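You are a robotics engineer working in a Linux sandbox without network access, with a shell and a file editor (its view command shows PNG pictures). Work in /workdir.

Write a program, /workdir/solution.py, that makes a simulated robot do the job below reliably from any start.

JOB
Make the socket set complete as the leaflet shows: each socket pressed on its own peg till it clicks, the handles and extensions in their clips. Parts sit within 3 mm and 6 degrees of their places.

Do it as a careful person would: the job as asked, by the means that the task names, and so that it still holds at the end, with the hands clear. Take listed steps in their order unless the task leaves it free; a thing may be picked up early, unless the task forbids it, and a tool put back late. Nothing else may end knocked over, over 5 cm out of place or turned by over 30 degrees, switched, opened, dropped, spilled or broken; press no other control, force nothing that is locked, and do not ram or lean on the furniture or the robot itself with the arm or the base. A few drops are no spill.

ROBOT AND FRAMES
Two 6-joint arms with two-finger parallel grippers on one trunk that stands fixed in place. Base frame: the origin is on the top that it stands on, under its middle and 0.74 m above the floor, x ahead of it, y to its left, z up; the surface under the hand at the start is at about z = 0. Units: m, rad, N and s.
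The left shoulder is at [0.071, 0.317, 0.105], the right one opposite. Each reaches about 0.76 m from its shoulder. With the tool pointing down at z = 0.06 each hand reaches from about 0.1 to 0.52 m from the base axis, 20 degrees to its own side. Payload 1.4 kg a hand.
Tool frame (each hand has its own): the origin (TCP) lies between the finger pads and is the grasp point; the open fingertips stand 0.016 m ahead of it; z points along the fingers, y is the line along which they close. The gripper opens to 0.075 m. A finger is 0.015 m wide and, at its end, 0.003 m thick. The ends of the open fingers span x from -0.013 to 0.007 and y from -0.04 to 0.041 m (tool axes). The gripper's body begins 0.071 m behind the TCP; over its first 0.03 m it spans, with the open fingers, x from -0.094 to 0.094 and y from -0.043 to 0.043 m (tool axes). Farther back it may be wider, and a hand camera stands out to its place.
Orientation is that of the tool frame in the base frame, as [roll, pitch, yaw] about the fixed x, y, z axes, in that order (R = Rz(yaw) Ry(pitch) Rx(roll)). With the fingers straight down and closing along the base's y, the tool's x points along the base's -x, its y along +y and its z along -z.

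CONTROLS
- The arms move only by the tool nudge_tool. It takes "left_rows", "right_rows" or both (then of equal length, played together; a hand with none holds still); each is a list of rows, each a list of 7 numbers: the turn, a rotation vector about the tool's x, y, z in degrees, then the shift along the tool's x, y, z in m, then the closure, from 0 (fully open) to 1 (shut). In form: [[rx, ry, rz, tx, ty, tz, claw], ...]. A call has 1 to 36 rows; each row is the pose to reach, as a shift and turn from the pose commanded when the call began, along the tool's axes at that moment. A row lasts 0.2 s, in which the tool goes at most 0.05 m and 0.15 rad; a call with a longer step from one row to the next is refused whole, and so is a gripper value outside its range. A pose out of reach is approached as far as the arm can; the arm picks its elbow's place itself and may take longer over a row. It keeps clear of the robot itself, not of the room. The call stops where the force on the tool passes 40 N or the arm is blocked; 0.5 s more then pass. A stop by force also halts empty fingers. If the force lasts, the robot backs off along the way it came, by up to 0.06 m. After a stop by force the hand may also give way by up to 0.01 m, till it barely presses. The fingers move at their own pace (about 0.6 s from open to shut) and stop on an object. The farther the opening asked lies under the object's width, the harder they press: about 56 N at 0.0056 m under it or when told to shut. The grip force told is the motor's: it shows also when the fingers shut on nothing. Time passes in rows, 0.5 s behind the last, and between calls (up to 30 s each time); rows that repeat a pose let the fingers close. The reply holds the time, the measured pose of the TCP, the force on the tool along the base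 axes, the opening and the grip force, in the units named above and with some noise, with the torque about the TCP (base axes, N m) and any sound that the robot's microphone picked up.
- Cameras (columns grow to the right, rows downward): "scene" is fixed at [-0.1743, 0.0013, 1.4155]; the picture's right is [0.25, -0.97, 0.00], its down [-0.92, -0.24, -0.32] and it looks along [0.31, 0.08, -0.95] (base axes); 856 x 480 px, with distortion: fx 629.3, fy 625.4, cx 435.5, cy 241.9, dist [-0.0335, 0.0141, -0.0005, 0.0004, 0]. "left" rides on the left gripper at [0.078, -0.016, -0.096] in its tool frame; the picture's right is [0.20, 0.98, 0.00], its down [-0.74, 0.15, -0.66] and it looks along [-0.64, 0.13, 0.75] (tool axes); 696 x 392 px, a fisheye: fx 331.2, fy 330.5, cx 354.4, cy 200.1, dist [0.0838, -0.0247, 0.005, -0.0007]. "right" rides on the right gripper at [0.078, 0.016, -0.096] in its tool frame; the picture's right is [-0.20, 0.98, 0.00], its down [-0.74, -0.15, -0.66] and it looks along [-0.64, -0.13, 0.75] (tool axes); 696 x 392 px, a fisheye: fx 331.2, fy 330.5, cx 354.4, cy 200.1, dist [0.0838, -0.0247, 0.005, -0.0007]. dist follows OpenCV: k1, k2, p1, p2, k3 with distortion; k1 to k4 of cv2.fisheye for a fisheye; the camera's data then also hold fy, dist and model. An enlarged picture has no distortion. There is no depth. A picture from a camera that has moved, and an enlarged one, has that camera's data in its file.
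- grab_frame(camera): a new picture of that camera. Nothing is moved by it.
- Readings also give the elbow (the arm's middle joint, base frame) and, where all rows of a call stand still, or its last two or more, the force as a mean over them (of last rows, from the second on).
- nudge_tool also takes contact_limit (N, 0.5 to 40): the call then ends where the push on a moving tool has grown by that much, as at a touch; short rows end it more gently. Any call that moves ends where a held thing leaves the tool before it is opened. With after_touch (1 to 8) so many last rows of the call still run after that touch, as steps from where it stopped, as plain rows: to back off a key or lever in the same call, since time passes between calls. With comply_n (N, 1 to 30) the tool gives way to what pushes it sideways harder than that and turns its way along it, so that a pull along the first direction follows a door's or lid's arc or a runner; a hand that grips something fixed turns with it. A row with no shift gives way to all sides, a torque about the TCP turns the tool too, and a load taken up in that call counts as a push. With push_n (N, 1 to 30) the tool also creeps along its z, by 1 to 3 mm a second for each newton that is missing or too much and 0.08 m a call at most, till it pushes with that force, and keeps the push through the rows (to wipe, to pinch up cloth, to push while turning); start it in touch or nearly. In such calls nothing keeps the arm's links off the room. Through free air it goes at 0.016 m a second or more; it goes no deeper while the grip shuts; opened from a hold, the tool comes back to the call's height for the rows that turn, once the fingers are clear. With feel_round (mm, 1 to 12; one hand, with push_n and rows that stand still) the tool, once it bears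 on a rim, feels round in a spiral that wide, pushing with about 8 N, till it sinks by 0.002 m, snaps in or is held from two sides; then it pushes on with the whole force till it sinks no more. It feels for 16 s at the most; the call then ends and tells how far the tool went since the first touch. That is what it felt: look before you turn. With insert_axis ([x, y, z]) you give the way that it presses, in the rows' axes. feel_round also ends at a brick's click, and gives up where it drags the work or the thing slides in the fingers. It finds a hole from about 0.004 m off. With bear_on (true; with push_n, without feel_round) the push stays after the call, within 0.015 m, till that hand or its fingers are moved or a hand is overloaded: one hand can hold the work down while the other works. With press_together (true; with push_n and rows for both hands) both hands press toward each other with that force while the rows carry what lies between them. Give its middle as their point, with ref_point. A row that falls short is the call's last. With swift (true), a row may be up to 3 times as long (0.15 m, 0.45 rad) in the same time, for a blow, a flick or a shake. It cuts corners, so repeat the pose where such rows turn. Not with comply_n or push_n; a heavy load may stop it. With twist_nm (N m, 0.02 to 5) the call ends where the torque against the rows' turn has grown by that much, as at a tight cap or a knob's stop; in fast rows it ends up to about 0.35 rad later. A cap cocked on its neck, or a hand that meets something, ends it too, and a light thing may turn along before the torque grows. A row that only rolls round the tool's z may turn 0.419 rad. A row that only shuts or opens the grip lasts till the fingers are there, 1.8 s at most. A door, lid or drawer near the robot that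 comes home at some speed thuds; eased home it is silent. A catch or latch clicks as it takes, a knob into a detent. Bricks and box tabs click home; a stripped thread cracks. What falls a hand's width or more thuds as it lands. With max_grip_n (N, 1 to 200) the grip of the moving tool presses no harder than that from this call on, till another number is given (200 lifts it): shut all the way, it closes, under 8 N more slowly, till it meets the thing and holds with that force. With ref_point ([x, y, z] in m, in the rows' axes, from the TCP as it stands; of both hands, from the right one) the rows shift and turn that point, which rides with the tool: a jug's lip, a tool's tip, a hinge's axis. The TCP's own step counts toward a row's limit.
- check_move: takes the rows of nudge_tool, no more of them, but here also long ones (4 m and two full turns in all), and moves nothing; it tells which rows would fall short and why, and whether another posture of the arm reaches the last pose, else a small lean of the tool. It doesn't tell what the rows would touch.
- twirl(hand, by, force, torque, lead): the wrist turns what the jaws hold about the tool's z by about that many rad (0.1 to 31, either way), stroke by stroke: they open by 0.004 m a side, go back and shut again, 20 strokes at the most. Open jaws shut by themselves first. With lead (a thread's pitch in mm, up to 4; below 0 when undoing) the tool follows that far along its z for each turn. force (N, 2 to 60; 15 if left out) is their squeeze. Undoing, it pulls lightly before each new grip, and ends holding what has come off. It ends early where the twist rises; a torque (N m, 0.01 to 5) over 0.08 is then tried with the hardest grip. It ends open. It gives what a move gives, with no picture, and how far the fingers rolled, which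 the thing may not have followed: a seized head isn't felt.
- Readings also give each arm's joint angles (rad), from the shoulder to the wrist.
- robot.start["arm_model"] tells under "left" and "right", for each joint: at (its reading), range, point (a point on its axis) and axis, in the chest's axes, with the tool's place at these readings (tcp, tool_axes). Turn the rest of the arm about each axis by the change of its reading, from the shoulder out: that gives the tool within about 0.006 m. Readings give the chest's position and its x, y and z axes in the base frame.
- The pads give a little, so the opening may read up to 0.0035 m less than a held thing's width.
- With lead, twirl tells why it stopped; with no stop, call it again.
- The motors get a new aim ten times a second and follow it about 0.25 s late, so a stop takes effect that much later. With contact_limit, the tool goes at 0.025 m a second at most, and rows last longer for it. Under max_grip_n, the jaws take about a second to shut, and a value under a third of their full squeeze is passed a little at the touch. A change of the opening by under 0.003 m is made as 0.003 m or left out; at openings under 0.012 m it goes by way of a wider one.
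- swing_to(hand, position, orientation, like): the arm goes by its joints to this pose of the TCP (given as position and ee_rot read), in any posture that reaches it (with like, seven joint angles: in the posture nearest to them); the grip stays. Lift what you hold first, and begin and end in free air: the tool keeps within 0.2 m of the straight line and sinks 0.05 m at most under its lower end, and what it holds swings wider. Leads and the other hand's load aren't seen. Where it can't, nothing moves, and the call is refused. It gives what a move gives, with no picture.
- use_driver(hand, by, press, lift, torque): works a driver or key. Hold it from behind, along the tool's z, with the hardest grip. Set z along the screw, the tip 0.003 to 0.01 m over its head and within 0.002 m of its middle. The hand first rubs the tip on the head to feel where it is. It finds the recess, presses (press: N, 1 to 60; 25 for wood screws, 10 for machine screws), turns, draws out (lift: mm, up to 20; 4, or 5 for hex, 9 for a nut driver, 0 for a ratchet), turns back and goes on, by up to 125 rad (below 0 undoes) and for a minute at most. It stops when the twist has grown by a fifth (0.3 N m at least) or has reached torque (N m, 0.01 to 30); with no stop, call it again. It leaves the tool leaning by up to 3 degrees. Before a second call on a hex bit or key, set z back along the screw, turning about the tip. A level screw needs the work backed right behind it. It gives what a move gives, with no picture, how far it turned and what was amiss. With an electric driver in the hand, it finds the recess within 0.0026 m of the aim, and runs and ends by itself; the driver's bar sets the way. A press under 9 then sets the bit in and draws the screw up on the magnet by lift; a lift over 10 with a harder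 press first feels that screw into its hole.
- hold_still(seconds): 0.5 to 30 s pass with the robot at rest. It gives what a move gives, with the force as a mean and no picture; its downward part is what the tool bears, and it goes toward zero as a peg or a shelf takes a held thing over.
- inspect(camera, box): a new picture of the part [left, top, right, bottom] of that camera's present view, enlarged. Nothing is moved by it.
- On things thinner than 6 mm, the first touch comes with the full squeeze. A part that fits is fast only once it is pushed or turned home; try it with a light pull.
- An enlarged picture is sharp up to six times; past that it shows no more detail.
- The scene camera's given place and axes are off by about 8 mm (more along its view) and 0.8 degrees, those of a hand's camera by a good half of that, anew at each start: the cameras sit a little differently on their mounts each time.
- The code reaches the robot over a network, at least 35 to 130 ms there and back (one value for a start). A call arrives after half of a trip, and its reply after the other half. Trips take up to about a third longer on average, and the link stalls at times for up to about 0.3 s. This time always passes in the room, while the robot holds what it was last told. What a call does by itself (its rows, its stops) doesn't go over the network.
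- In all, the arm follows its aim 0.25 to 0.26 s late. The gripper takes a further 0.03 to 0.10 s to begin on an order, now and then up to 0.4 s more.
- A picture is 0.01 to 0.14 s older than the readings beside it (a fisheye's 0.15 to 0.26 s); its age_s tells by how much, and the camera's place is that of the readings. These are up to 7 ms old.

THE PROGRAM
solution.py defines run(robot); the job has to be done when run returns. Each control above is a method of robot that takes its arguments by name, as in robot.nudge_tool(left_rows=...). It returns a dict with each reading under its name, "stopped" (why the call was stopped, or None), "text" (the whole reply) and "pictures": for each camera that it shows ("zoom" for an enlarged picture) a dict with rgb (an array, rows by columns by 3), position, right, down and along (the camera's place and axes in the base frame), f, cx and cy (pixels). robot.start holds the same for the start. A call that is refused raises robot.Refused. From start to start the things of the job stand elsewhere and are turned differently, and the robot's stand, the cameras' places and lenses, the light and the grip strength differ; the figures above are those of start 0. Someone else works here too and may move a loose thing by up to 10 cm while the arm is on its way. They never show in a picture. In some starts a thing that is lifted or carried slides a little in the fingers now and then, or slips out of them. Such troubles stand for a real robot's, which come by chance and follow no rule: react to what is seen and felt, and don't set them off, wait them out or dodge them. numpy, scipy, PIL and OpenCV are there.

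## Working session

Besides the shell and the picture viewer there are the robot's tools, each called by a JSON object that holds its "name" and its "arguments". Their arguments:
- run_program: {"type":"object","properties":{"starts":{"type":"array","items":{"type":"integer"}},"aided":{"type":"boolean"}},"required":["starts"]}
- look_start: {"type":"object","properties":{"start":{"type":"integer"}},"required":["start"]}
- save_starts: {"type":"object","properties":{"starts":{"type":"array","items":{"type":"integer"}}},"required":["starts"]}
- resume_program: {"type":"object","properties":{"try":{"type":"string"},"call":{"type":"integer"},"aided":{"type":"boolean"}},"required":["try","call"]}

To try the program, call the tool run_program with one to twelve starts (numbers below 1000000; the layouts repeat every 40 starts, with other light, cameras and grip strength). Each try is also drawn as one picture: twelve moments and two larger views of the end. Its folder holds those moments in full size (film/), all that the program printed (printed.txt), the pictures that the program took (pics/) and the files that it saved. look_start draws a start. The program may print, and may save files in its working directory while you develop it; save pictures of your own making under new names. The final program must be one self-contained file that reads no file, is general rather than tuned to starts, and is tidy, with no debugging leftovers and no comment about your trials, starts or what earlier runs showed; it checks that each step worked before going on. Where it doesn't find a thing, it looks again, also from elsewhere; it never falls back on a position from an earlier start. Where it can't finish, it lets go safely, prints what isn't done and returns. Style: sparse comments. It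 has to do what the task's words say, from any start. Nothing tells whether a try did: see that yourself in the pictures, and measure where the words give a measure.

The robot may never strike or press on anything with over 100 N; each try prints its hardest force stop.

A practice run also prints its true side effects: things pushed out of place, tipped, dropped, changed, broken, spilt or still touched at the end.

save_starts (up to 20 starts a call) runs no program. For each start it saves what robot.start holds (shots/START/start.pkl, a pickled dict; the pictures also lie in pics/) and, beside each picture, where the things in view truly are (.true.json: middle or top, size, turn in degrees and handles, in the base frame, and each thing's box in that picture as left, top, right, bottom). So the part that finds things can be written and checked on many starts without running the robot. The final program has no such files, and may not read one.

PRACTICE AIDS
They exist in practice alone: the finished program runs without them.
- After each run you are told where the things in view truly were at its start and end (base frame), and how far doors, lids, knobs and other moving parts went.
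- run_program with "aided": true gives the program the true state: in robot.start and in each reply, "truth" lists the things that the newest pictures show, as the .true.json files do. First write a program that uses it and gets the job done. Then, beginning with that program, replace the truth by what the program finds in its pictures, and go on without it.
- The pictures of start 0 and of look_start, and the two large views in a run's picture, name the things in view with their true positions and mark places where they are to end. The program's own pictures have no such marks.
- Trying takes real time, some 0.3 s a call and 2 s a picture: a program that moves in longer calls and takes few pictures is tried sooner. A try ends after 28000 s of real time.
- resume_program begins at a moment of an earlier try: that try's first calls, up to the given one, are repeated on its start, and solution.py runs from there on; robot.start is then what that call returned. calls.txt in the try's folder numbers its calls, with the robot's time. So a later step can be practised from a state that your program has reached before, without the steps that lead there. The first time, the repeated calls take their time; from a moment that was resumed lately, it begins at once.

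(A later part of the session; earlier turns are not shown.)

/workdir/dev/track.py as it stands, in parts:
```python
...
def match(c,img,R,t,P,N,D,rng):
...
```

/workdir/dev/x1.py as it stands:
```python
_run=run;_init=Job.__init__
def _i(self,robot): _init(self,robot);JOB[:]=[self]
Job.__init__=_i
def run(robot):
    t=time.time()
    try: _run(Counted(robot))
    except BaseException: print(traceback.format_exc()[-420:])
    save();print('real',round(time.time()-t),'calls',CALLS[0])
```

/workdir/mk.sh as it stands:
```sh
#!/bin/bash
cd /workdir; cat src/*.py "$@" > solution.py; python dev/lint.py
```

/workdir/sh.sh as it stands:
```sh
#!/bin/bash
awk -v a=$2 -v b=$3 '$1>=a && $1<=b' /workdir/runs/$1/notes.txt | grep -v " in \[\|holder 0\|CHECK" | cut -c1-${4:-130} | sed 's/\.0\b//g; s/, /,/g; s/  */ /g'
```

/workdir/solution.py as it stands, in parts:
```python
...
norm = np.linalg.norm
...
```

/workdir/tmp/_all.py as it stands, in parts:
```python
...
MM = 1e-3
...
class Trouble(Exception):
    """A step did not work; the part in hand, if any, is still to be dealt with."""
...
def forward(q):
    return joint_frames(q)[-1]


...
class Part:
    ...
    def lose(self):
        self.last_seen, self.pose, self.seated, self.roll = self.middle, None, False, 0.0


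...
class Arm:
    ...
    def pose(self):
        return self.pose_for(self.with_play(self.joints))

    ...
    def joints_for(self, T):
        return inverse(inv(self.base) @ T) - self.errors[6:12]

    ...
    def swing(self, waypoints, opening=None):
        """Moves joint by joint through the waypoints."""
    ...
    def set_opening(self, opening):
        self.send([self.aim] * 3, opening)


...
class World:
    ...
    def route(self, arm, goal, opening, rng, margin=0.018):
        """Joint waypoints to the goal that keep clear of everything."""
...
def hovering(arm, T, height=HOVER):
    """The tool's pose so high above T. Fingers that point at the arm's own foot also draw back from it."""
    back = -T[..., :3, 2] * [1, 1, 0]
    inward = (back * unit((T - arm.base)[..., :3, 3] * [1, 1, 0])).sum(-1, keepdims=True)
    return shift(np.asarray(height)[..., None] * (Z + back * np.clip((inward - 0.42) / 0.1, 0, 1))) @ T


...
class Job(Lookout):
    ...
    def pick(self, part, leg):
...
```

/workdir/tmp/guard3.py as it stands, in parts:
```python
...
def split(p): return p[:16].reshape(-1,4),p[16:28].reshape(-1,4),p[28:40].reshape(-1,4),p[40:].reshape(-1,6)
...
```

```bash
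cd /workdir && cp bak/final1.py solution.py; ./ev.sh 059; cat > tmp/pf.py <<'E'
import glob,ast,numpy as np,re
R=[]
for f in glob.glob('runs/05[2-69]*/notes.txt'):
    for l in open(f):
        m=re.match(r'\d+ +push ([\d.]+) (\[.*?\]) (\[.*\])',l)
        if m: R.append((float(m[1]),np.linalg.norm(ast.literal_eval(m[3])),f[5:-10],l.split()[0]))
for F in (14,18,22):
    a=np.array([r[1] for r in R if r[0]==F]);print(F,len(a),np.percentile(a,[5,50,90,99,100]).round(1))
E
python tmp/pf.py; grep -h "TEXT" runs/05[2-69]*/notes.txt | grep -i "force" | cut -c1-200 | head; for r in 057_start328 057_start335 058_start377; do echo $r; python - $r <<'E'
import sys,glob
d='runs/'+sys.argv[1];calls=[l.split() for l in open(d+'/calls.txt')]
pics=sorted(glob.glob(d+'/pics/*.png'),key=lambda f:int(f.split('/')[-1].split('_')[0]))
print(len(pics),sum(c[3] in('grab_frame','inspect') for c in calls),[p.split('/')[-1] for p in pics[:8]])
E
done
```

```text
== 059_start300
188 T a pose is out of reach for right arm; 217 id teal 8.13; 297 retry2 pink; 349 stopped in row 7 (right hand): the held thing left the tool; the comma; 349 T black socket slipped out of right hand; 374 LEG black socket left 8.61 rest; 411 LEG black socket right 8.57 rest; 443 id black 8.79; 536 stopped in row 5 (right hand): the held thing left the tool; the comma; 536 T deep blue socket slipped out of right hand; 564 LEG deep blue socket left 8.91 rest; 603 LEG deep blue socket right 9.28 rest; 643 id deep blue 7.34; 651 stopped in row 5 (right hand): the held thing left the tool; the comma; 651 T deep blue socket slipped out of right hand; 677 id deep blue 7.53; 823 check 0.43 0.5
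== 059_start314
125 T red socket has shifted in fingers; 151 id red 8.26; 169 LEG orange socket right 9.84 rest; 209 retry2 orange; 217 retry3 orange; 457 retry2 deep yellow; 468 retry3 deep yellow
== 059_start328
117 id orange 3.93; 117 id green 5.16; 230 id orange 8.56; 393 retry2 pink; 401 retry3 pink; 409 retry4 pink; 517 retry2 deep red; 525 retry3 deep red; 534 retry4 deep red
== 059_start335
240 T pink socket gone; 261 id pink 7.71
== 059_start377
119 T red socket gone; 143 id red 7.4; 303 retry2 brown; 399 retry2 deep yellow
14 637 [11.2 14.2 16.5 19.3 20.2]
18 93 [15.7 18.8 20.8 22.6 22.7]
22 2 [22.5 23.3 24.  24.2 24.2]
142     TEXT nudge_tool heard: snap | stopped in row 2 (right hand): the force on the tool passed its limit at 40 N (the readings are from after the stop); the commanded pose is now the measured one
719     TEXT nudge_tool stopped in row 2 (right hand): the force on the tool passed its limit at 41 N (the readings are from after the stop); the commanded pose is now the measured one
805     TEXT nudge_tool stopped in row 4 (right hand): the force on the tool passed its limit at 42 N (the readings are from after the stop); the commanded pose is now the measured one
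815     TEXT nudge_tool stopped in row 1 (right hand): the force on the tool passed its limit at 40 N (the readings are from after the stop); the commanded pose is now the measured one
825     TEXT nudge_tool stopped in row 4 (right hand): the force on the tool passed its limit at 43 N (the readings are from after the stop); the commanded pose is now the measured one
834     TEXT nudge_tool stopped in row 4 (right hand): the force on the tool passed its limit at 42 N (the readings are from after the stop); the commanded pose is now the measured one
293     TEXT nudge_tool heard: snap | stopped in row 3 (left hand): the force on the tool passed its limit at 40 N (the readings are from after the stop); the commanded pose is now the measured one
644     TEXT nudge_tool heard: snap | stopped in row 3 (left hand): the force on the tool passed its limit at 40 N (the readings are from after the stop); the commanded pose is now the measured one
057_start328
138 135 ['000_scene.png', '000_left.png', '000_right.png', '008_left.png', '012_right.png', '016_left.png', '018_left.png', '022_left.png']
057_start335
135 132 ['000_scene.png', '000_left.png', '000_right.png', '008_left.png', '012_right.png', '016_left.png', '019_left.png', '021_left.png']
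058_start377
157 154 ['000_scene.png', '000_left.png', '000_right.png', '007_left.png', '011_right.png', '016_left.png', '018_left.png', '021_left.png']
```

```bash
cd /workdir && cat > dev/x9.py <<'E'
_carry,_i2=Job.carry,Job.__init__
def _c(self,leg):
    part,arm=leg.part,leg.arm
    if part not in self.drops or part.stray: return _carry(self,leg)
    self.pick(part,leg);self.drops.remove(part)
    way=[arm.joints,*self.world.route(arm,arm.joints_for(hovering(arm,leg.target)),arm.opening,self.rng)]
    lens=np.r_[0,np.cumsum([norm((forward(a)-forward(b))[:3,3])+1e-6 for a,b in zip(way,way[1:])])];s=self.rng2.uniform(.05,.95)*lens[-1]
    k=np.searchsorted(lens,s);arm.swing(way[1:k]+[way[k-1]+(way[k]-way[k-1])*(s-lens[k-1])/(lens[k]-lens[k-1])])
    part.pose=arm.pose@arm.hold;arm.held=None;arm.set_opening(arm.width+12*MM);part.lose()
    raise Trouble('INJECTED')
Job.carry=_c
def _j(self,robot):
    _i2(self,robot);self.rng2=np.random.default_rng(int(abs(robot.start['left_position'][1])*1e4)+11)
    self.drops=[self.world.parts[self.rng2.integers(a,b)] for a,b in((0,4),(4,8),(8,12),(12,16),(16,20))]
Job.__init__=_j
E
./mk.sh dev/dbg.py dev/x1.py dev/x9.py
```

```text
unused: []
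```

{"name": "run_program", "arguments": {"starts": [401,408,413,419,425,432], "aided": true}}

```text
start 401: the program ran to its end; ended at 2952 s after 1342 calls; force stops 0; side effects: none; picture: runs/060_start401/film.png
truly, at the start (base frame, m): socket holder middle [0.294, -0.106, 0.018], turned -93.0 degrees; ratchet handle middle [0.389, 0.334, 0.017], turned 7.0 degrees; short extension middle [0.362, -0.453, 0.01], turned -116.0 degrees; long extension middle [0.361, -0.583, 0.009], turned 21.0 degrees; spinner handle middle [0.456, 0.196, 0.013], turned -108.0 degrees; red-banded socket middle [0.17, 0.132, 0.021], turned -83.0 degrees; orange-banded socket middle [0.099, -0.489, 0.021], turned 5.0 degrees; yellow-banded socket middle [0.284, 0.192, 0.021], turned 77.0 degrees; green-banded socket middle [0.29, -0.434, 0.021], turned 62.0 degrees; teal-banded socket middle [0.371, 0.267, 0.019], turned -113.0 degrees; blue-banded socket middle [0.223, -0.352, 0.019], turned -89.0 degrees; purple-banded socket middle [0.173, 0.262, 0.019], turned -19.0 degrees; pink-banded socket middle [0.451, -0.257, 0.019], turned 148.0 degrees; brown-banded socket middle [0.101, 0.134, 0.019], turned -30.0 degrees; white-banded socket middle [0.162, -0.386, 0.019], turned -26.0 degrees; black-banded socket middle [0.279, 0.244, 0.019], turned 91.0 degrees
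truly, at the end (base frame, m): socket holder middle [0.294, -0.106, 0.018], turned -93.0 degrees; ratchet handle middle [0.258, -0.048, 0.036], turned -92.0 degrees; short extension middle [0.251, -0.227, 0.031], turned -93.0 degrees; long extension middle [0.214, -0.013, 0.031], turned -93.0 degrees; spinner handle middle [0.206, -0.188, 0.031], turned -92.0 degrees; red-banded socket middle [0.379, 0.041, 0.033], turned -67.0 degrees; orange-banded socket middle [0.377, -0.013, 0.033], turned 155.0 degrees; yellow-banded socket middle [0.374, -0.063, 0.033], turned 50.0 degrees; green-banded socket middle [0.372, -0.11, 0.033], turned 74.0 degrees; teal-banded socket middle [0.37, -0.153, 0.031], turned 162.0 degrees; blue-banded socket middle [0.368, -0.193, 0.031], turned 38.0 degrees; purple-banded socket middle [0.366, -0.23, 0.031], turned -115.0 degrees; pink-banded socket middle [0.364, -0.264, 0.031], turned -154.0 degrees; brown-banded socket middle [0.315, 0.045, 0.031], turned 12.0 degrees; white-banded socket middle [0.313, 0.002, 0.031], turned 93.0 degrees; black-banded socket middle [0.311, -0.041, 0.031], turned 58.0 degrees
The set is complete.
real 2658 calls 1342

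start 408: the program ran to its end; ended at 3297 s after 1500 calls; force stops 0; side effects: none; picture: runs/060_start408/film.png
truly, at the start (base frame, m): socket holder middle [0.338, -0.202, 0.018], turned -92.0 degrees; ratchet handle middle [0.296, 0.26, 0.017], turned 4.0 degrees; short extension middle [0.469, -0.527, 0.01], turned -61.0 degrees; long extension middle [0.294, -0.664, 0.009], turned 9.0 degrees; spinner handle middle [0.437, 0.105, 0.013], turned -108.0 degrees; red-banded socket middle [0.104, -0.052, 0.021], turned -89.0 degrees; orange-banded socket middle [0.099, -0.578, 0.021], turned -2.0 degrees; yellow-banded socket middle [0.278, 0.085, 0.021], turned 77.0 degrees; green-banded socket middle [0.285, -0.519, 0.021], turned 71.0 degrees; teal-banded socket middle [0.352, 0.192, 0.019], turned -132.0 degrees; blue-banded socket middle [0.171, -0.398, 0.019], turned -112.0 degrees; purple-banded socket middle [0.097, 0.091, 0.019], turned 20.0 degrees; pink-banded socket middle [0.444, -0.45, 0.019], turned 153.0 degrees; brown-banded socket middle [0.262, 0.142, 0.019], turned -41.0 degrees; white-banded socket middle [0.14, -0.5, 0.019], turned -45.0 degrees; black-banded socket middle [0.209, 0.135, 0.019], turned 72.0 degrees
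truly, at the end (base frame, m): socket holder middle [0.338, -0.202, 0.018], turned -92.0 degrees; ratchet handle middle [0.301, -0.145, 0.036], turned -92.0 degrees; short extension middle [0.297, -0.324, 0.031], turned -92.0 degrees; long extension middle [0.257, -0.111, 0.031], turned -92.0 degrees; spinner handle middle [0.251, -0.286, 0.031], turned -92.0 degrees; red-banded socket middle [0.42, -0.054, 0.033], turned -143.0 degrees; orange-banded socket middle [0.419, -0.108, 0.033], turned 147.0 degrees; yellow-banded socket middle [0.417, -0.158, 0.033], turned 75.0 degrees; green-banded socket middle [0.416, -0.205, 0.033], turned 170.0 degrees; teal-banded socket middle [0.415, -0.248, 0.031], turned -111.0 degrees; blue-banded socket middle [0.414, -0.288, 0.032], turned -92.0 degrees; purple-banded socket middle [0.412, -0.325, 0.031], turned -141.0 degrees; pink-banded socket middle [0.411, -0.359, 0.031], turned 100.0 degrees; brown-banded socket middle [0.356, -0.051, 0.031], turned -51.0 degrees; white-banded socket middle [0.355, -0.094, 0.031], turned 142.0 degrees; black-banded socket middle [0.354, -0.138, 0.031], turned 14.0 degrees
"solution.py", line 2224, in _l
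    v=_look(self,box);flush()
  File "solution.py", line 788, in look
    view = View(self.robot.grab_frame(camera=self.hand)['pictures'][self.hand])
                ~~~~~~~~~~~~~~~~~~~~~^^^^^^^^^^^^^^^^^^
  File "solution.py", line 2215, in f
    if CALLS[0]>1500: raise KeyboardInterrupt('call cap')
                      ^^^^^^^^^^^^^^^^^^^^^^^^^^^^^^^^^^^
KeyboardInterrupt: call cap

real 2972 calls 1501

start 413: the program ran to its end; ended at 2775 s after 1256 calls; force stops 0; side effects: none; picture: runs/060_start413/film.png
truly, at the start (base frame, m): socket holder middle [0.339, 0.083, 0.018], turned -90.0 degrees; ratchet handle middle [0.368, 0.546, 0.017], turned -16.0 degrees; short extension middle [0.376, -0.233, 0.01], turned -86.0 degrees; long extension middle [0.414, -0.366, 0.009], turned 22.0 degrees; spinner handle middle [0.489, 0.361, 0.013], turned -55.0 degrees; red-banded socket middle [0.171, 0.23, 0.021], turned -95.0 degrees; orange-banded socket middle [0.107, -0.162, 0.021], turned 9.0 degrees; yellow-banded socket middle [0.283, 0.392, 0.021], turned 82.0 degrees; green-banded socket middle [0.274, -0.211, 0.021], turned 58.0 degrees; teal-banded socket middle [0.39, 0.454, 0.019], turned -94.0 degrees; blue-banded socket middle [0.117, -0.022, 0.019], turned -75.0 degrees; purple-banded socket middle [0.156, 0.452, 0.019], turned -14.0 degrees; pink-banded socket middle [0.418, -0.136, 0.019], turned 134.0 degrees; brown-banded socket middle [0.16, 0.362, 0.019], turned -60.0 degrees; white-banded socket middle [0.214, -0.18, 0.019], turned -29.0 degrees; black-banded socket middle [0.403, 0.396, 0.019], turned 87.0 degrees
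truly, at the end (base frame, m): socket holder middle [0.339, 0.083, 0.018], turned -90.0 degrees; ratchet handle middle [0.302, 0.139, 0.036], turned -90.0 degrees; short extension middle [0.299, -0.041, 0.031], turned -91.0 degrees; long extension middle [0.255, 0.172, 0.031], turned -90.0 degrees; spinner handle middle [0.255, -0.004, 0.031], turned -90.0 degrees; red-banded socket middle [0.417, 0.233, 0.033], turned -29.0 degrees; orange-banded socket middle [0.417, 0.179, 0.033], turned 41.0 degrees; yellow-banded socket middle [0.417, 0.129, 0.033], turned -8.0 degrees; green-banded socket middle [0.417, 0.082, 0.033], turned 100.0 degrees; teal-banded socket middle [0.416, 0.038, 0.031], turned 164.0 degrees; blue-banded socket middle [0.416, -0.002, 0.031], turned -63.0 degrees; purple-banded socket middle [0.416, -0.038, 0.031], turned 167.0 degrees; pink-banded socket middle [0.416, -0.073, 0.031], turned -156.0 degrees; brown-banded socket middle [0.354, 0.235, 0.031], turned 146.0 degrees; white-banded socket middle [0.353, 0.191, 0.031], turned -10.0 degrees; black-banded socket middle [0.353, 0.148, 0.031], turned 49.0 degrees
The set is complete.
real 2555 calls 1256

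start 419: the program ran to its end; ended at 3286 s after 1500 calls; force stops 0; side effects: none; picture: runs/060_start419/film.png
truly, at the start (base frame, m): socket holder middle [0.303, 0.185, 0.018], turned -88.0 degrees; ratchet handle middle [0.198, 0.657, 0.017], turned -26.0 degrees; short extension middle [0.429, -0.088, 0.01], turned -94.0 degrees; long extension middle [0.278, -0.252, 0.009], turned 5.0 degrees; spinner handle middle [0.441, 0.527, 0.013], turned -90.0 degrees; red-banded socket middle [0.151, 0.441, 0.021], turned -121.0 degrees; orange-banded socket middle [0.134, -0.082, 0.021], turned 12.0 degrees; yellow-banded socket middle [0.283, 0.49, 0.021], turned 70.0 degrees; green-banded socket middle [0.293, -0.124, 0.021], turned 62.0 degrees; teal-banded socket middle [0.377, 0.569, 0.019], turned -133.0 degrees; blue-banded socket middle [0.087, 0.002, 0.019], turned -77.0 degrees; purple-banded socket middle [0.15, 0.501, 0.019], turned -6.0 degrees; pink-banded socket middle [0.335, -0.062, 0.019], turned 160.0 degrees; brown-banded socket middle [0.322, 0.552, 0.019], turned -35.0 degrees; white-banded socket middle [0.213, -0.091, 0.019], turned -54.0 degrees; black-banded socket middle [0.241, 0.555, 0.019], turned 96.0 degrees
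truly, at the end (base frame, m): socket holder middle [0.303, 0.185, 0.018], turned -88.0 degrees; ratchet handle middle [0.263, 0.24, 0.036], turned -87.0 degrees; short extension middle [0.269, 0.061, 0.031], turned -87.0 degrees; long extension middle [0.278, -0.252, 0.009], turned 5.0 degrees; spinner handle middle [0.222, 0.096, 0.031], turned -87.0 degrees; red-banded socket middle [0.376, 0.339, 0.034], turned 161.0 degrees; orange-banded socket middle [0.377, 0.285, 0.033], turned 45.0 degrees; yellow-banded socket middle [0.379, 0.235, 0.033], turned -17.0 degrees; green-banded socket middle [0.381, 0.188, 0.033], turned 61.0 degrees; teal-banded socket middle [0.492, 0.213, 0.015], turned -177.0 degrees; blue-banded socket middle [0.384, 0.105, 0.031], turned 161.0 degrees; purple-banded socket middle [0.385, 0.068, 0.032], turned -142.0 degrees; pink-banded socket middle [0.387, 0.034, 0.031], turned 125.0 degrees; brown-banded socket middle [0.311, 0.338, 0.031], turned -82.0 degrees; white-banded socket middle [0.312, 0.294, 0.031], turned 8.0 degrees; black-banded socket middle [0.314, 0.251, 0.031], turned 28.0 degrees
()})
    ~~~~~~~~~~~~^^^^^^^^^^^^^^^^^^^^^^^^^^^^^^^^^^^^^^^^^^^^^^^^^^^^^^^
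  File "solution.py", line 819, in command
    self.reply = getattr(self.robot, control)(**arguments)
                 ~~~~~~~~~~~~~~~~~~~~~~~~~~~~^^^^^^^^^^^^^
  File "solution.py", line 2215, in f
    if CALLS[0]>1500: raise KeyboardInterrupt('call cap')
                      ^^^^^^^^^^^^^^^^^^^^^^^^^^^^^^^^^^^
KeyboardInterrupt: call cap

real 2946 calls 1501

start 425: the program ran to its end; ended at 1968 s after 901 calls; force stops 0; side effects: none; picture: runs/060_start425/film.png
truly, at the start (base frame, m): socket holder middle [0.361, -0.21, 0.018], turned -87.0 degrees; ratchet handle middle [0.37, 0.265, 0.017], turned 7.0 degrees; short extension middle [0.438, -0.54, 0.01], turned -66.0 degrees; long extension middle [0.408, -0.651, 0.009], turned 4.0 degrees; spinner handle middle [0.432, 0.083, 0.013], turned -83.0 degrees; red-banded socket middle [0.117, -0.037, 0.021], turned -85.0 degrees; orange-banded socket middle [0.146, -0.557, 0.021], turned -41.0 degrees; yellow-banded socket middle [0.153, 0.049, 0.021], turned 98.0 degrees; green-banded socket middle [0.161, -0.485, 0.021], turned 42.0 degrees; teal-banded socket middle [0.365, 0.177, 0.019], turned -124.0 degrees; blue-banded socket middle [0.169, -0.408, 0.019], turned -85.0 degrees; purple-banded socket middle [0.133, 0.13, 0.019], turned 14.0 degrees; pink-banded socket middle [0.444, -0.459, 0.019], turned 133.0 degrees; brown-banded socket middle [0.221, 0.1, 0.019], turned -30.0 degrees; white-banded socket middle [0.339, -0.53, 0.019], turned -73.0 degrees; black-banded socket middle [0.181, 0.165, 0.019], turned 74.0 degrees
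truly, at the end (base frame, m): socket holder middle [0.361, -0.21, 0.018], turned -87.0 degrees; ratchet handle middle [0.319, -0.156, 0.036], turned -87.0 degrees; short extension middle [0.33, -0.335, 0.031], turned -87.0 degrees; long extension middle [0.271, -0.126, 0.031], turned -87.0 degrees; spinner handle middle [0.282, -0.302, 0.031], turned -87.0 degrees; red-banded socket middle [0.43, -0.055, 0.033], turned -125.0 degrees; orange-banded socket middle [0.433, -0.109, 0.033], turned 98.0 degrees; yellow-banded socket middle [0.436, -0.16, 0.033], turned -19.0 degrees; green-banded socket middle [0.438, -0.206, 0.033], turned 171.0 degrees; teal-banded socket middle [0.441, -0.25, 0.031], turned -133.0 degrees; blue-banded socket middle [0.443, -0.29, 0.031], turned -122.0 degrees; purple-banded socket middle [0.446, -0.326, 0.031], turned -147.0 degrees; pink-banded socket middle [0.447, -0.36, 0.031], turned 83.0 degrees; brown-banded socket middle [0.366, -0.058, 0.031], turned -31.0 degrees; white-banded socket middle [0.368, -0.101, 0.031], turned -42.0 degrees; black-banded socket middle [0.371, -0.144, 0.031], turned 23.0 degrees
The set is complete.
real 1686 calls 901

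start 432: the program ran to its end; ended at 2307 s after 1087 calls; force stops 0; side effects: none; picture: runs/060_start432/film.png
truly, at the start (base frame, m): socket holder middle [0.335, 0.181, 0.018], turned -94.0 degrees; ratchet handle middle [0.404, 0.661, 0.017], turned -24.0 degrees; short extension middle [0.371, -0.175, 0.01], turned -82.0 degrees; long extension middle [0.242, -0.264, 0.009], turned -4.0 degrees; spinner handle middle [0.427, 0.495, 0.013], turned -94.0 degrees; red-banded socket middle [0.178, 0.426, 0.021], turned -115.0 degrees; orange-banded socket middle [0.094, -0.096, 0.021], turned 23.0 degrees; yellow-banded socket middle [0.29, 0.493, 0.021], turned 69.0 degrees; green-banded socket middle [0.296, -0.126, 0.021], turned 74.0 degrees; teal-banded socket middle [0.366, 0.55, 0.019], turned -121.0 degrees; blue-banded socket middle [0.285, -0.066, 0.019], turned -91.0 degrees; purple-banded socket middle [0.195, 0.593, 0.019], turned -7.0 degrees; pink-banded socket middle [0.346, -0.065, 0.019], turned 167.0 degrees; brown-banded socket middle [0.25, 0.549, 0.019], turned -81.0 degrees; white-banded socket middle [0.201, -0.121, 0.019], turned -49.0 degrees; black-banded socket middle [0.148, 0.519, 0.019], turned 107.0 degrees
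truly, at the end (base frame, m): socket holder middle [0.335, 0.181, 0.018], turned -94.0 degrees; ratchet handle middle [0.3, 0.24, 0.036], turned -94.0 degrees; short extension middle [0.288, 0.061, 0.031], turned -94.0 degrees; long extension middle [0.257, 0.276, 0.031], turned -94.0 degrees; spinner handle middle [0.246, 0.1, 0.031], turned -94.0 degrees; red-banded socket middle [0.422, 0.326, 0.033], turned 173.0 degrees; orange-banded socket middle [0.419, 0.272, 0.033], turned 28.0 degrees; yellow-banded socket middle [0.416, 0.222, 0.033], turned -33.0 degrees; green-banded socket middle [0.412, 0.175, 0.033], turned 71.0 degrees; teal-banded socket middle [0.409, 0.132, 0.031], turned -39.0 degrees; blue-banded socket middle [0.407, 0.092, 0.031], turned -92.0 degrees; purple-banded socket middle [0.404, 0.055, 0.031], turned -138.0 degrees; pink-banded socket middle [0.402, 0.021, 0.031], turned 147.0 degrees; brown-banded socket middle [0.359, 0.331, 0.031], turned 32.0 degrees; white-banded socket middle [0.356, 0.288, 0.031], turned 18.0 degrees; black-banded socket middle [0.353, 0.245, 0.031], turned 133.0 degrees
The set is complete.
real 2039 calls 1087
```

```bash
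cd /workdir && cp bak/final1.py solution.py; ./ev.sh 060 1500 | sed 's/ socket//g; s/stopped in row [0-9]* ([a-z]* hand): the held thing left the tool; the comma[a-z]*; //g; s/LEG //g; s/ rest;/r;/g'
```

```text
== 060_start401
140 140 T orange slipped out of right hand; 163 id orange 8.9; 195 T INJECTED; 219 yellow left 7.36r; 255 yellow right 6.78r; 263 263 T yellow slipped out of right hand; 290 yellow right 2.68r; 321 id yellow 8.9; 350 350 T green slipped out of right hand; 372 green right 8.68r; 406 green left 9.16r; 446 id green 6.63; 504 purple left 13.13r; 545 T INJECTED; 565 pink right 10.45r; 596 pink right 10.12r; 630 id pink 8.17; 657 T INJECTED; 679 brown right 8.29r; 715 brown left 8.07r; 747 id brown 8.64; 841 T INJECTED; 1018 deep red right 9.99r; 1054 deep red right 9.28r; 1089 id deep red 7.62; 1175 retry2 deep blue; 1208 T INJECTED; 1244 id ratchet handle 8.13
== 060_start408
124 T INJECTED; 146 red right 6.99r; 183 red left 9.43r; 221 id red 8.31; 321 heard: thud; 321 T INJECTED; 340 teal right 9.05r; 372 teal right 9.41r; 403 id teal 7.71; 503 T INJECTED; 523 white right 9.46r; 555 white right 3.15r; 589 id white 7.38; 671 T INJECTED; 893 T INJECTED; 989 id ratchet handle 7.68; 1010 check 0.38 0.0; 1089 check 0.4 0.75; 1252 deep yellow right -31.13r; 1258 T something is in way of deep yellow; 1432 deep yellow right -29.77r; 1438 T something is in way of deep yellow
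== 060_start413
125 T INJECTED; 145 red left 14.31r; 176 id red 6.78; 178 T red gone; 198 id red 7.18; 215 orange right 14.23r; 302 T INJECTED; 322 teal left 8.83r; 357 teal left 8.93r; 389 id teal 8.06; 473 retry2 pink; 481 retry3 pink; 497 heard: thud; 497 T INJECTED; 518 brown left 5.76r; 552 brown right 7.01r; 587 brown left 7.4r; 624 id brown 8.79; 660 retry2 white; 670 retry3 white; 675 T white has shifted in fingers; 704 white right 6.58r; 738 white left 4.19r; 770 id white 7.52; 904 heard: thud; 904 T INJECTED; 926 deep blue left 10.6r; 961 deep blue left 10.67r; 996 id deep blue 7.42; 1067 T spinner handle gone; 1098 id spinner handle 8.44; 1131 T INJECTED; 1210 id long extension 8.93
== 060_start419
173 T green gone; 198 id green 8.33; 211 T INJECTED; 237 green left 2.52r; 273 id green 5.79; 303 T INJECTED; 456 teal left -26.75r; 461 T something is in way of teal; 612 NO WAY teal [493.5, 217.0, 15.7]; 682 retry2 pink; 690 retry3 pink; 698 retry4 pink; 706 retry5 pink; 716 retry6 pink; 719 T pink does not click home; 749 id pink 7.98; 780 T INJECTED; 801 brown left 3.63r; 832 brown left 9.65r; 864 brown left 9.93r; 870 870 T brown slipped out of left hand; 893 brown left 9.78r; 930 id brown 8.41; 1016 T INJECTED; 1186 deep red left 11.19r; 1193 heard: thud | stopped in row 24 (left hand): the held thing left the t; 1193 T deep red slipped out of left hand; 1219 deep red left 10.13r; 1253 deep red left 9.48r; 1288 id deep red 7.83; 1335 retry2 deep yellow; 1436 T INJECTED; 1469 id spinner handle 8.43
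== 060_start425
164 heard: thud; 164 T INJECTED; 188 yellow right 5.65r; 221 id yellow 8.91; 286 T INJECTED; 304 blue right 14.32r; 337 id blue 7.85; 424 T INJECTED; 444 white right -15.99r; 475 id white 7.66; 536 T INJECTED; 566 deep red right 8.37r; 606 id deep red 7.78; 690 T INJECTED; 716 id short extension 9.58; 788 788 T spinner handle slipped out of right hand; 827 id spinner handle 7.9
== 060_start432
145 T INJECTED; 163 orange left 13.78r; 201 id orange 8.74; 245 T a pose is out of reach for left arm; 278 id green 6.93; 310 T INJECTED; 330 teal left 6.72r; 363 teal right 6.97r; 399 id teal 8.58; 486 heard: thud | stopped in row 11 (left hand): the held thing left the t; 486 T brown slipped out of left hand; 508 brown left 4.29r; 542 id brown 8.3; 603 retry2 black; 611 retry3 black; 617 T black has shifted in fingers; 642 black left 6.58r; 674 id black 8.13; 698 T missed grey; 724 id grey 7.99; 732 heard: thud; 732 T INJECTED; 756 id grey 8.21; 802 T INJECTED; 830 id deep yellow 7.96; 857 retry2 deep yellow; 866 retry3 deep yellow; 912 retry2 deep blue; 1008 T INJECTED; 1044 id long extension 9.17
```

```bash
cd /workdir && cat tmp/vw.py | head -30; ./sh.sh 060_start419 295 615 150 | head -40; echo; ./sh.sh 060_start408 662 850 150 | head -20;  ./sh.sh 060_start408 1090 1445 150 | grep -v check | head -30
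```

```text
"""vw.py RUN NAME call,call,... [half]: crops about the part's estimate, with its axis."""
from sys import path,argv;path[:0]=['/workdir/dev']
from drops import *
M=load('\ndef note(*a): pass');from _all import *
ims=[];p=part(M,argv[2]);V=logviews(M,argv[1],calls=[int(c) for c in argv[3].split(',')]);half=float(argv[4]) if len(argv)>4 else .07
P=[v.parts[p.name][0] for v in V];last=next((T for T in P if T is not None),V[0].holder@p.home)
for v,T in zip(V,P):
    last=last if T is None else T
    im,proj=crop(v,at(last,Z*p.length/2),half,380)
    if T is not None: dots(im,proj(apply(T,np.outer(np.linspace(0,p.length,7),Z))),(0,255,0),2)
    cv2.putText(im,str(v.call),(4,16),0,.5,(255,255,0));ims.append(im)
sheet(ims,min(len(ims),4),380)
296 spot teal socket 0.83 [1.9,0.6,0]
296 VS est [-425.7,14.1,-12] true [-424.9,9.4,-12] tilt 0 yaw -133
300 width left -1.56 [-0.2,-0.5,-0.5] [-0,-170,-0]
303 TROUBLE INJECTED
317 seek teal socket [9.9,9.9,4.5,5.6,3.4,5.4,1.1] [490.5,219.8,16.2] [-0.1,-1,-0]
346 seek teal socket [11.7,11.7,3.3,5.1,2.3,6.1,0.7] [489.7,220.4,16.3] [-0.1,-1,-0]
354 seek teal socket [13.2,13.2,5.5,5.8,8,6.9,0.7] [489.3,219.5,16.1] [-0.1,-1,-0]
446 seek teal socket [12.7,12.7,4.3,4.5,3.4,3.5,-0.2] [490.3,220,16.5] [-0.1,-1,-0]
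456 seek teal socket [12.8,12.8,0.4,4.8,6.6,4.5,0] [490.1,219.9,15.8] [-0.1,-1,-0]
456 VS est [-64.9,110.2,-15.2] true [-67.2,108.9,-16] tilt 90 yaw 178
456 LEG teal socket left -26.75 rest
458 spot teal socket 0.3 0.91 [-2.8,-0.9,-0]
458 VS est [-64.9,110.2,-15.2] true [-67.2,108.9,-16] tilt 90 yaw 178
461 TROUBLE something is in the way of the teal socket
472 seek teal socket [11.8,11.8,2.9,4.8,6,5.2,7.9] [491.8,218.2,17.2] [-0,-1,-0.1]
478 seek teal socket [13.9,13.9,1.4,5.8,5,7,3.2] [493.5,217,15.7] [-0,-1,0]
500 seek teal socket [13.2,13.2,-0.9,4.7,4.3,3.7,0.7] [493.7,217.2,15.7] [-0.1,-1,0]
506 seek teal socket [13.7,13.7,3,5.1,7.4,5.2,0.6] [493.4,217.5,15.8] [-0,-1,-0]
604 seek teal socket [12.5,12.5,2.7,3.1,4,3.5,-0] [492.7,217.4,15.8] [-0,-1,-0]
612 seek teal socket [12.6,12.6,-1.7,3.8,0.3,10,3.5] [492.5,217.7,15.9] [-0,-1,-0]
612 VS est [-62.2,114.3,-15.3] true [-65.1,111.9,-16] tilt 90 yaw -177
612 NO WAY teal socket [493.5,217,15.7]
612 LEG blue socket right 11.18 home

663 LEG deep yellow socket right 13.5 home
665 spot deep yellow socket 0.69 [-0.6,0,0]
665 VS est [190.2,-72.7,-12]
668 width right -0.97 [-0.1,0.1,0.8] [-0,-160,-0]
671 TROUBLE INJECTED
685 seek deep yellow socket [10.3,10.3,-2.2,-6,1.4,-7.5,-4.6] [377.9,-310.7,26.3] [0.2,-1,-0]
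693 seek deep yellow socket [11.4,11.4,-6.9,-8.7,1.8,-6.5,-6] [379.8,-310.1,26.1] [0.2,-1,-0]
721 seek deep yellow socket [9.6,9.6,-5.9,-8.2,0.1,-9.4,-7] [379.2,-310.7,25.9] [0.2,-1,0]
822 seek deep yellow socket [8.9,8.9,-8.1,-5.8,1.1,-11.4,-8.4] [378.7,-310,25.8] [0.2,-1,0]
822 LEG deep green socket right 14.63 home
827 spot deep green socket 0.68 [0.7,0.6,0]
827 VS est [-346.8,-147,-12]
833 width right -0.81 [-1.9,-0.3,1.7] [-0,-160,-0]
836 hold 1 104 0.81 [-0.7,0.5,0.3] [-1.7,0.4,-0.7]
838 VS est [1,1.5,21.8]
840 down [-0.9,0.4,5.3] [0.4,-1.4,9.1] 57.29
841 TEXT nudge_tool heard: snap
841 push 14 [-2.4,1.7,-0.6] [2.6,-1.4,13.9]
844 LEG deep blue socket right 13.91 home
846 spot deep blue socket 0.75 [3.1,2.5,0]
1103 seek deep yellow socket [17.9,17.9,2,2.2,4.5,-3.8,-3.1] [376,-310.7,26.2] [0.1,-1,0]
1111 seek deep yellow socket [17.1,17.1,1.2,-1.4,5.3,-4.1,-4.6] [376.1,-310.2,25.9] [0.2,-1,-0]
1139 seek deep yellow socket [17.4,17.4,-2.5,-1.2,1.6,-8.8,-6.7] [376.9,-310.3,25.8] [0.2,-1,-0]
1148 seek deep yellow socket [16.7,16.7,-2.7,-1.7,2,-1.8,-5.6] [376.7,-310.8,25.8] [0.1,-1,0]
1241 seek deep yellow socket [14.7,14.7,-3.9,0.1,-0.2,-6.8,-10] [377.6,-310.4,25.9] [0.1,-1,0]
1252 seek deep yellow socket [14.9,14.9,-2.6,-3.1,1.9,-7.3,-6.8] [377.8,-310.4,25.8] [0.1,-1,-0]
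1252 VS est [51.2,35.1,-19.1]
1252 LEG deep yellow socket right -31.13 rest
1255 spot deep yellow socket 0.23 1.85 [-6.8,-0.2,0]
1255 VS est [51.2,35.1,-19.1]
1258 TROUBLE something is in the way of the deep yellow socket
1276 seek deep yellow socket [12.3,12.3,0.2,0,-0.4,4.7,3.6] [377.2,-310.7,26.2] [0.2,-1,-0]
1284 seek deep yellow socket [14.6,14.6,-2.9,1.1,4,2.7,-2.5] [380,-310.1,25.9] [0.2,-1,0]
1315 seek deep yellow socket [13,13,-5.8,-2.1,0.2,-6.8,-11.3] [379.1,-309.7,25.9] [0.2,-1,0]
1323 seek deep yellow socket [13.2,13.2,-5.3,-2.2,-3.4,-1.3,-2.1] [375.8,-310.6,25.9] [0.2,-1,-0]
1421 seek deep yellow socket [11.9,11.9,-7.6,-2.4,1.1,-5.1,-8.3] [379.2,-310.7,25.8] [0.2,-1,0]
1432 seek deep yellow socket [12.3,12.3,-5.3,-2.3,-0.7,-6.3,-6.8] [378,-310.4,25.8] [0.1,-1,0]
1432 VS est [50.9,39.1,-19.1]
1432 LEG deep yellow socket right -29.77 rest
1435 spot deep yellow socket 0.25 1.29 [-4.7,-0.7,0]
1435 VS est [50.9,39.1,-19.1]
1438 TROUBLE something is in the way of the deep yellow socket
```

```bash
cd /workdir && python tmp/vw.py 060_start419 "teal socket" 450,454,458,610 0.09 && cp tmp/a.png tmp/b1.png && python tmp/vw.py 060_start408 "deep yellow socket" 1246,1250,1255,1435 0.09 && python -c "
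import cv2,numpy as np
a,b=cv2.imread('tmp/b1.png'),cv2.imread('tmp/a.png');w=max(a.shape[1],b.shape[1])
cv2.imwrite('tmp/a.png',np.vstack([np.pad(x,((0,0),(0,w-x.shape[1]),(0,0))) for x in (a,b)]))"
```

```text
(no output)
```

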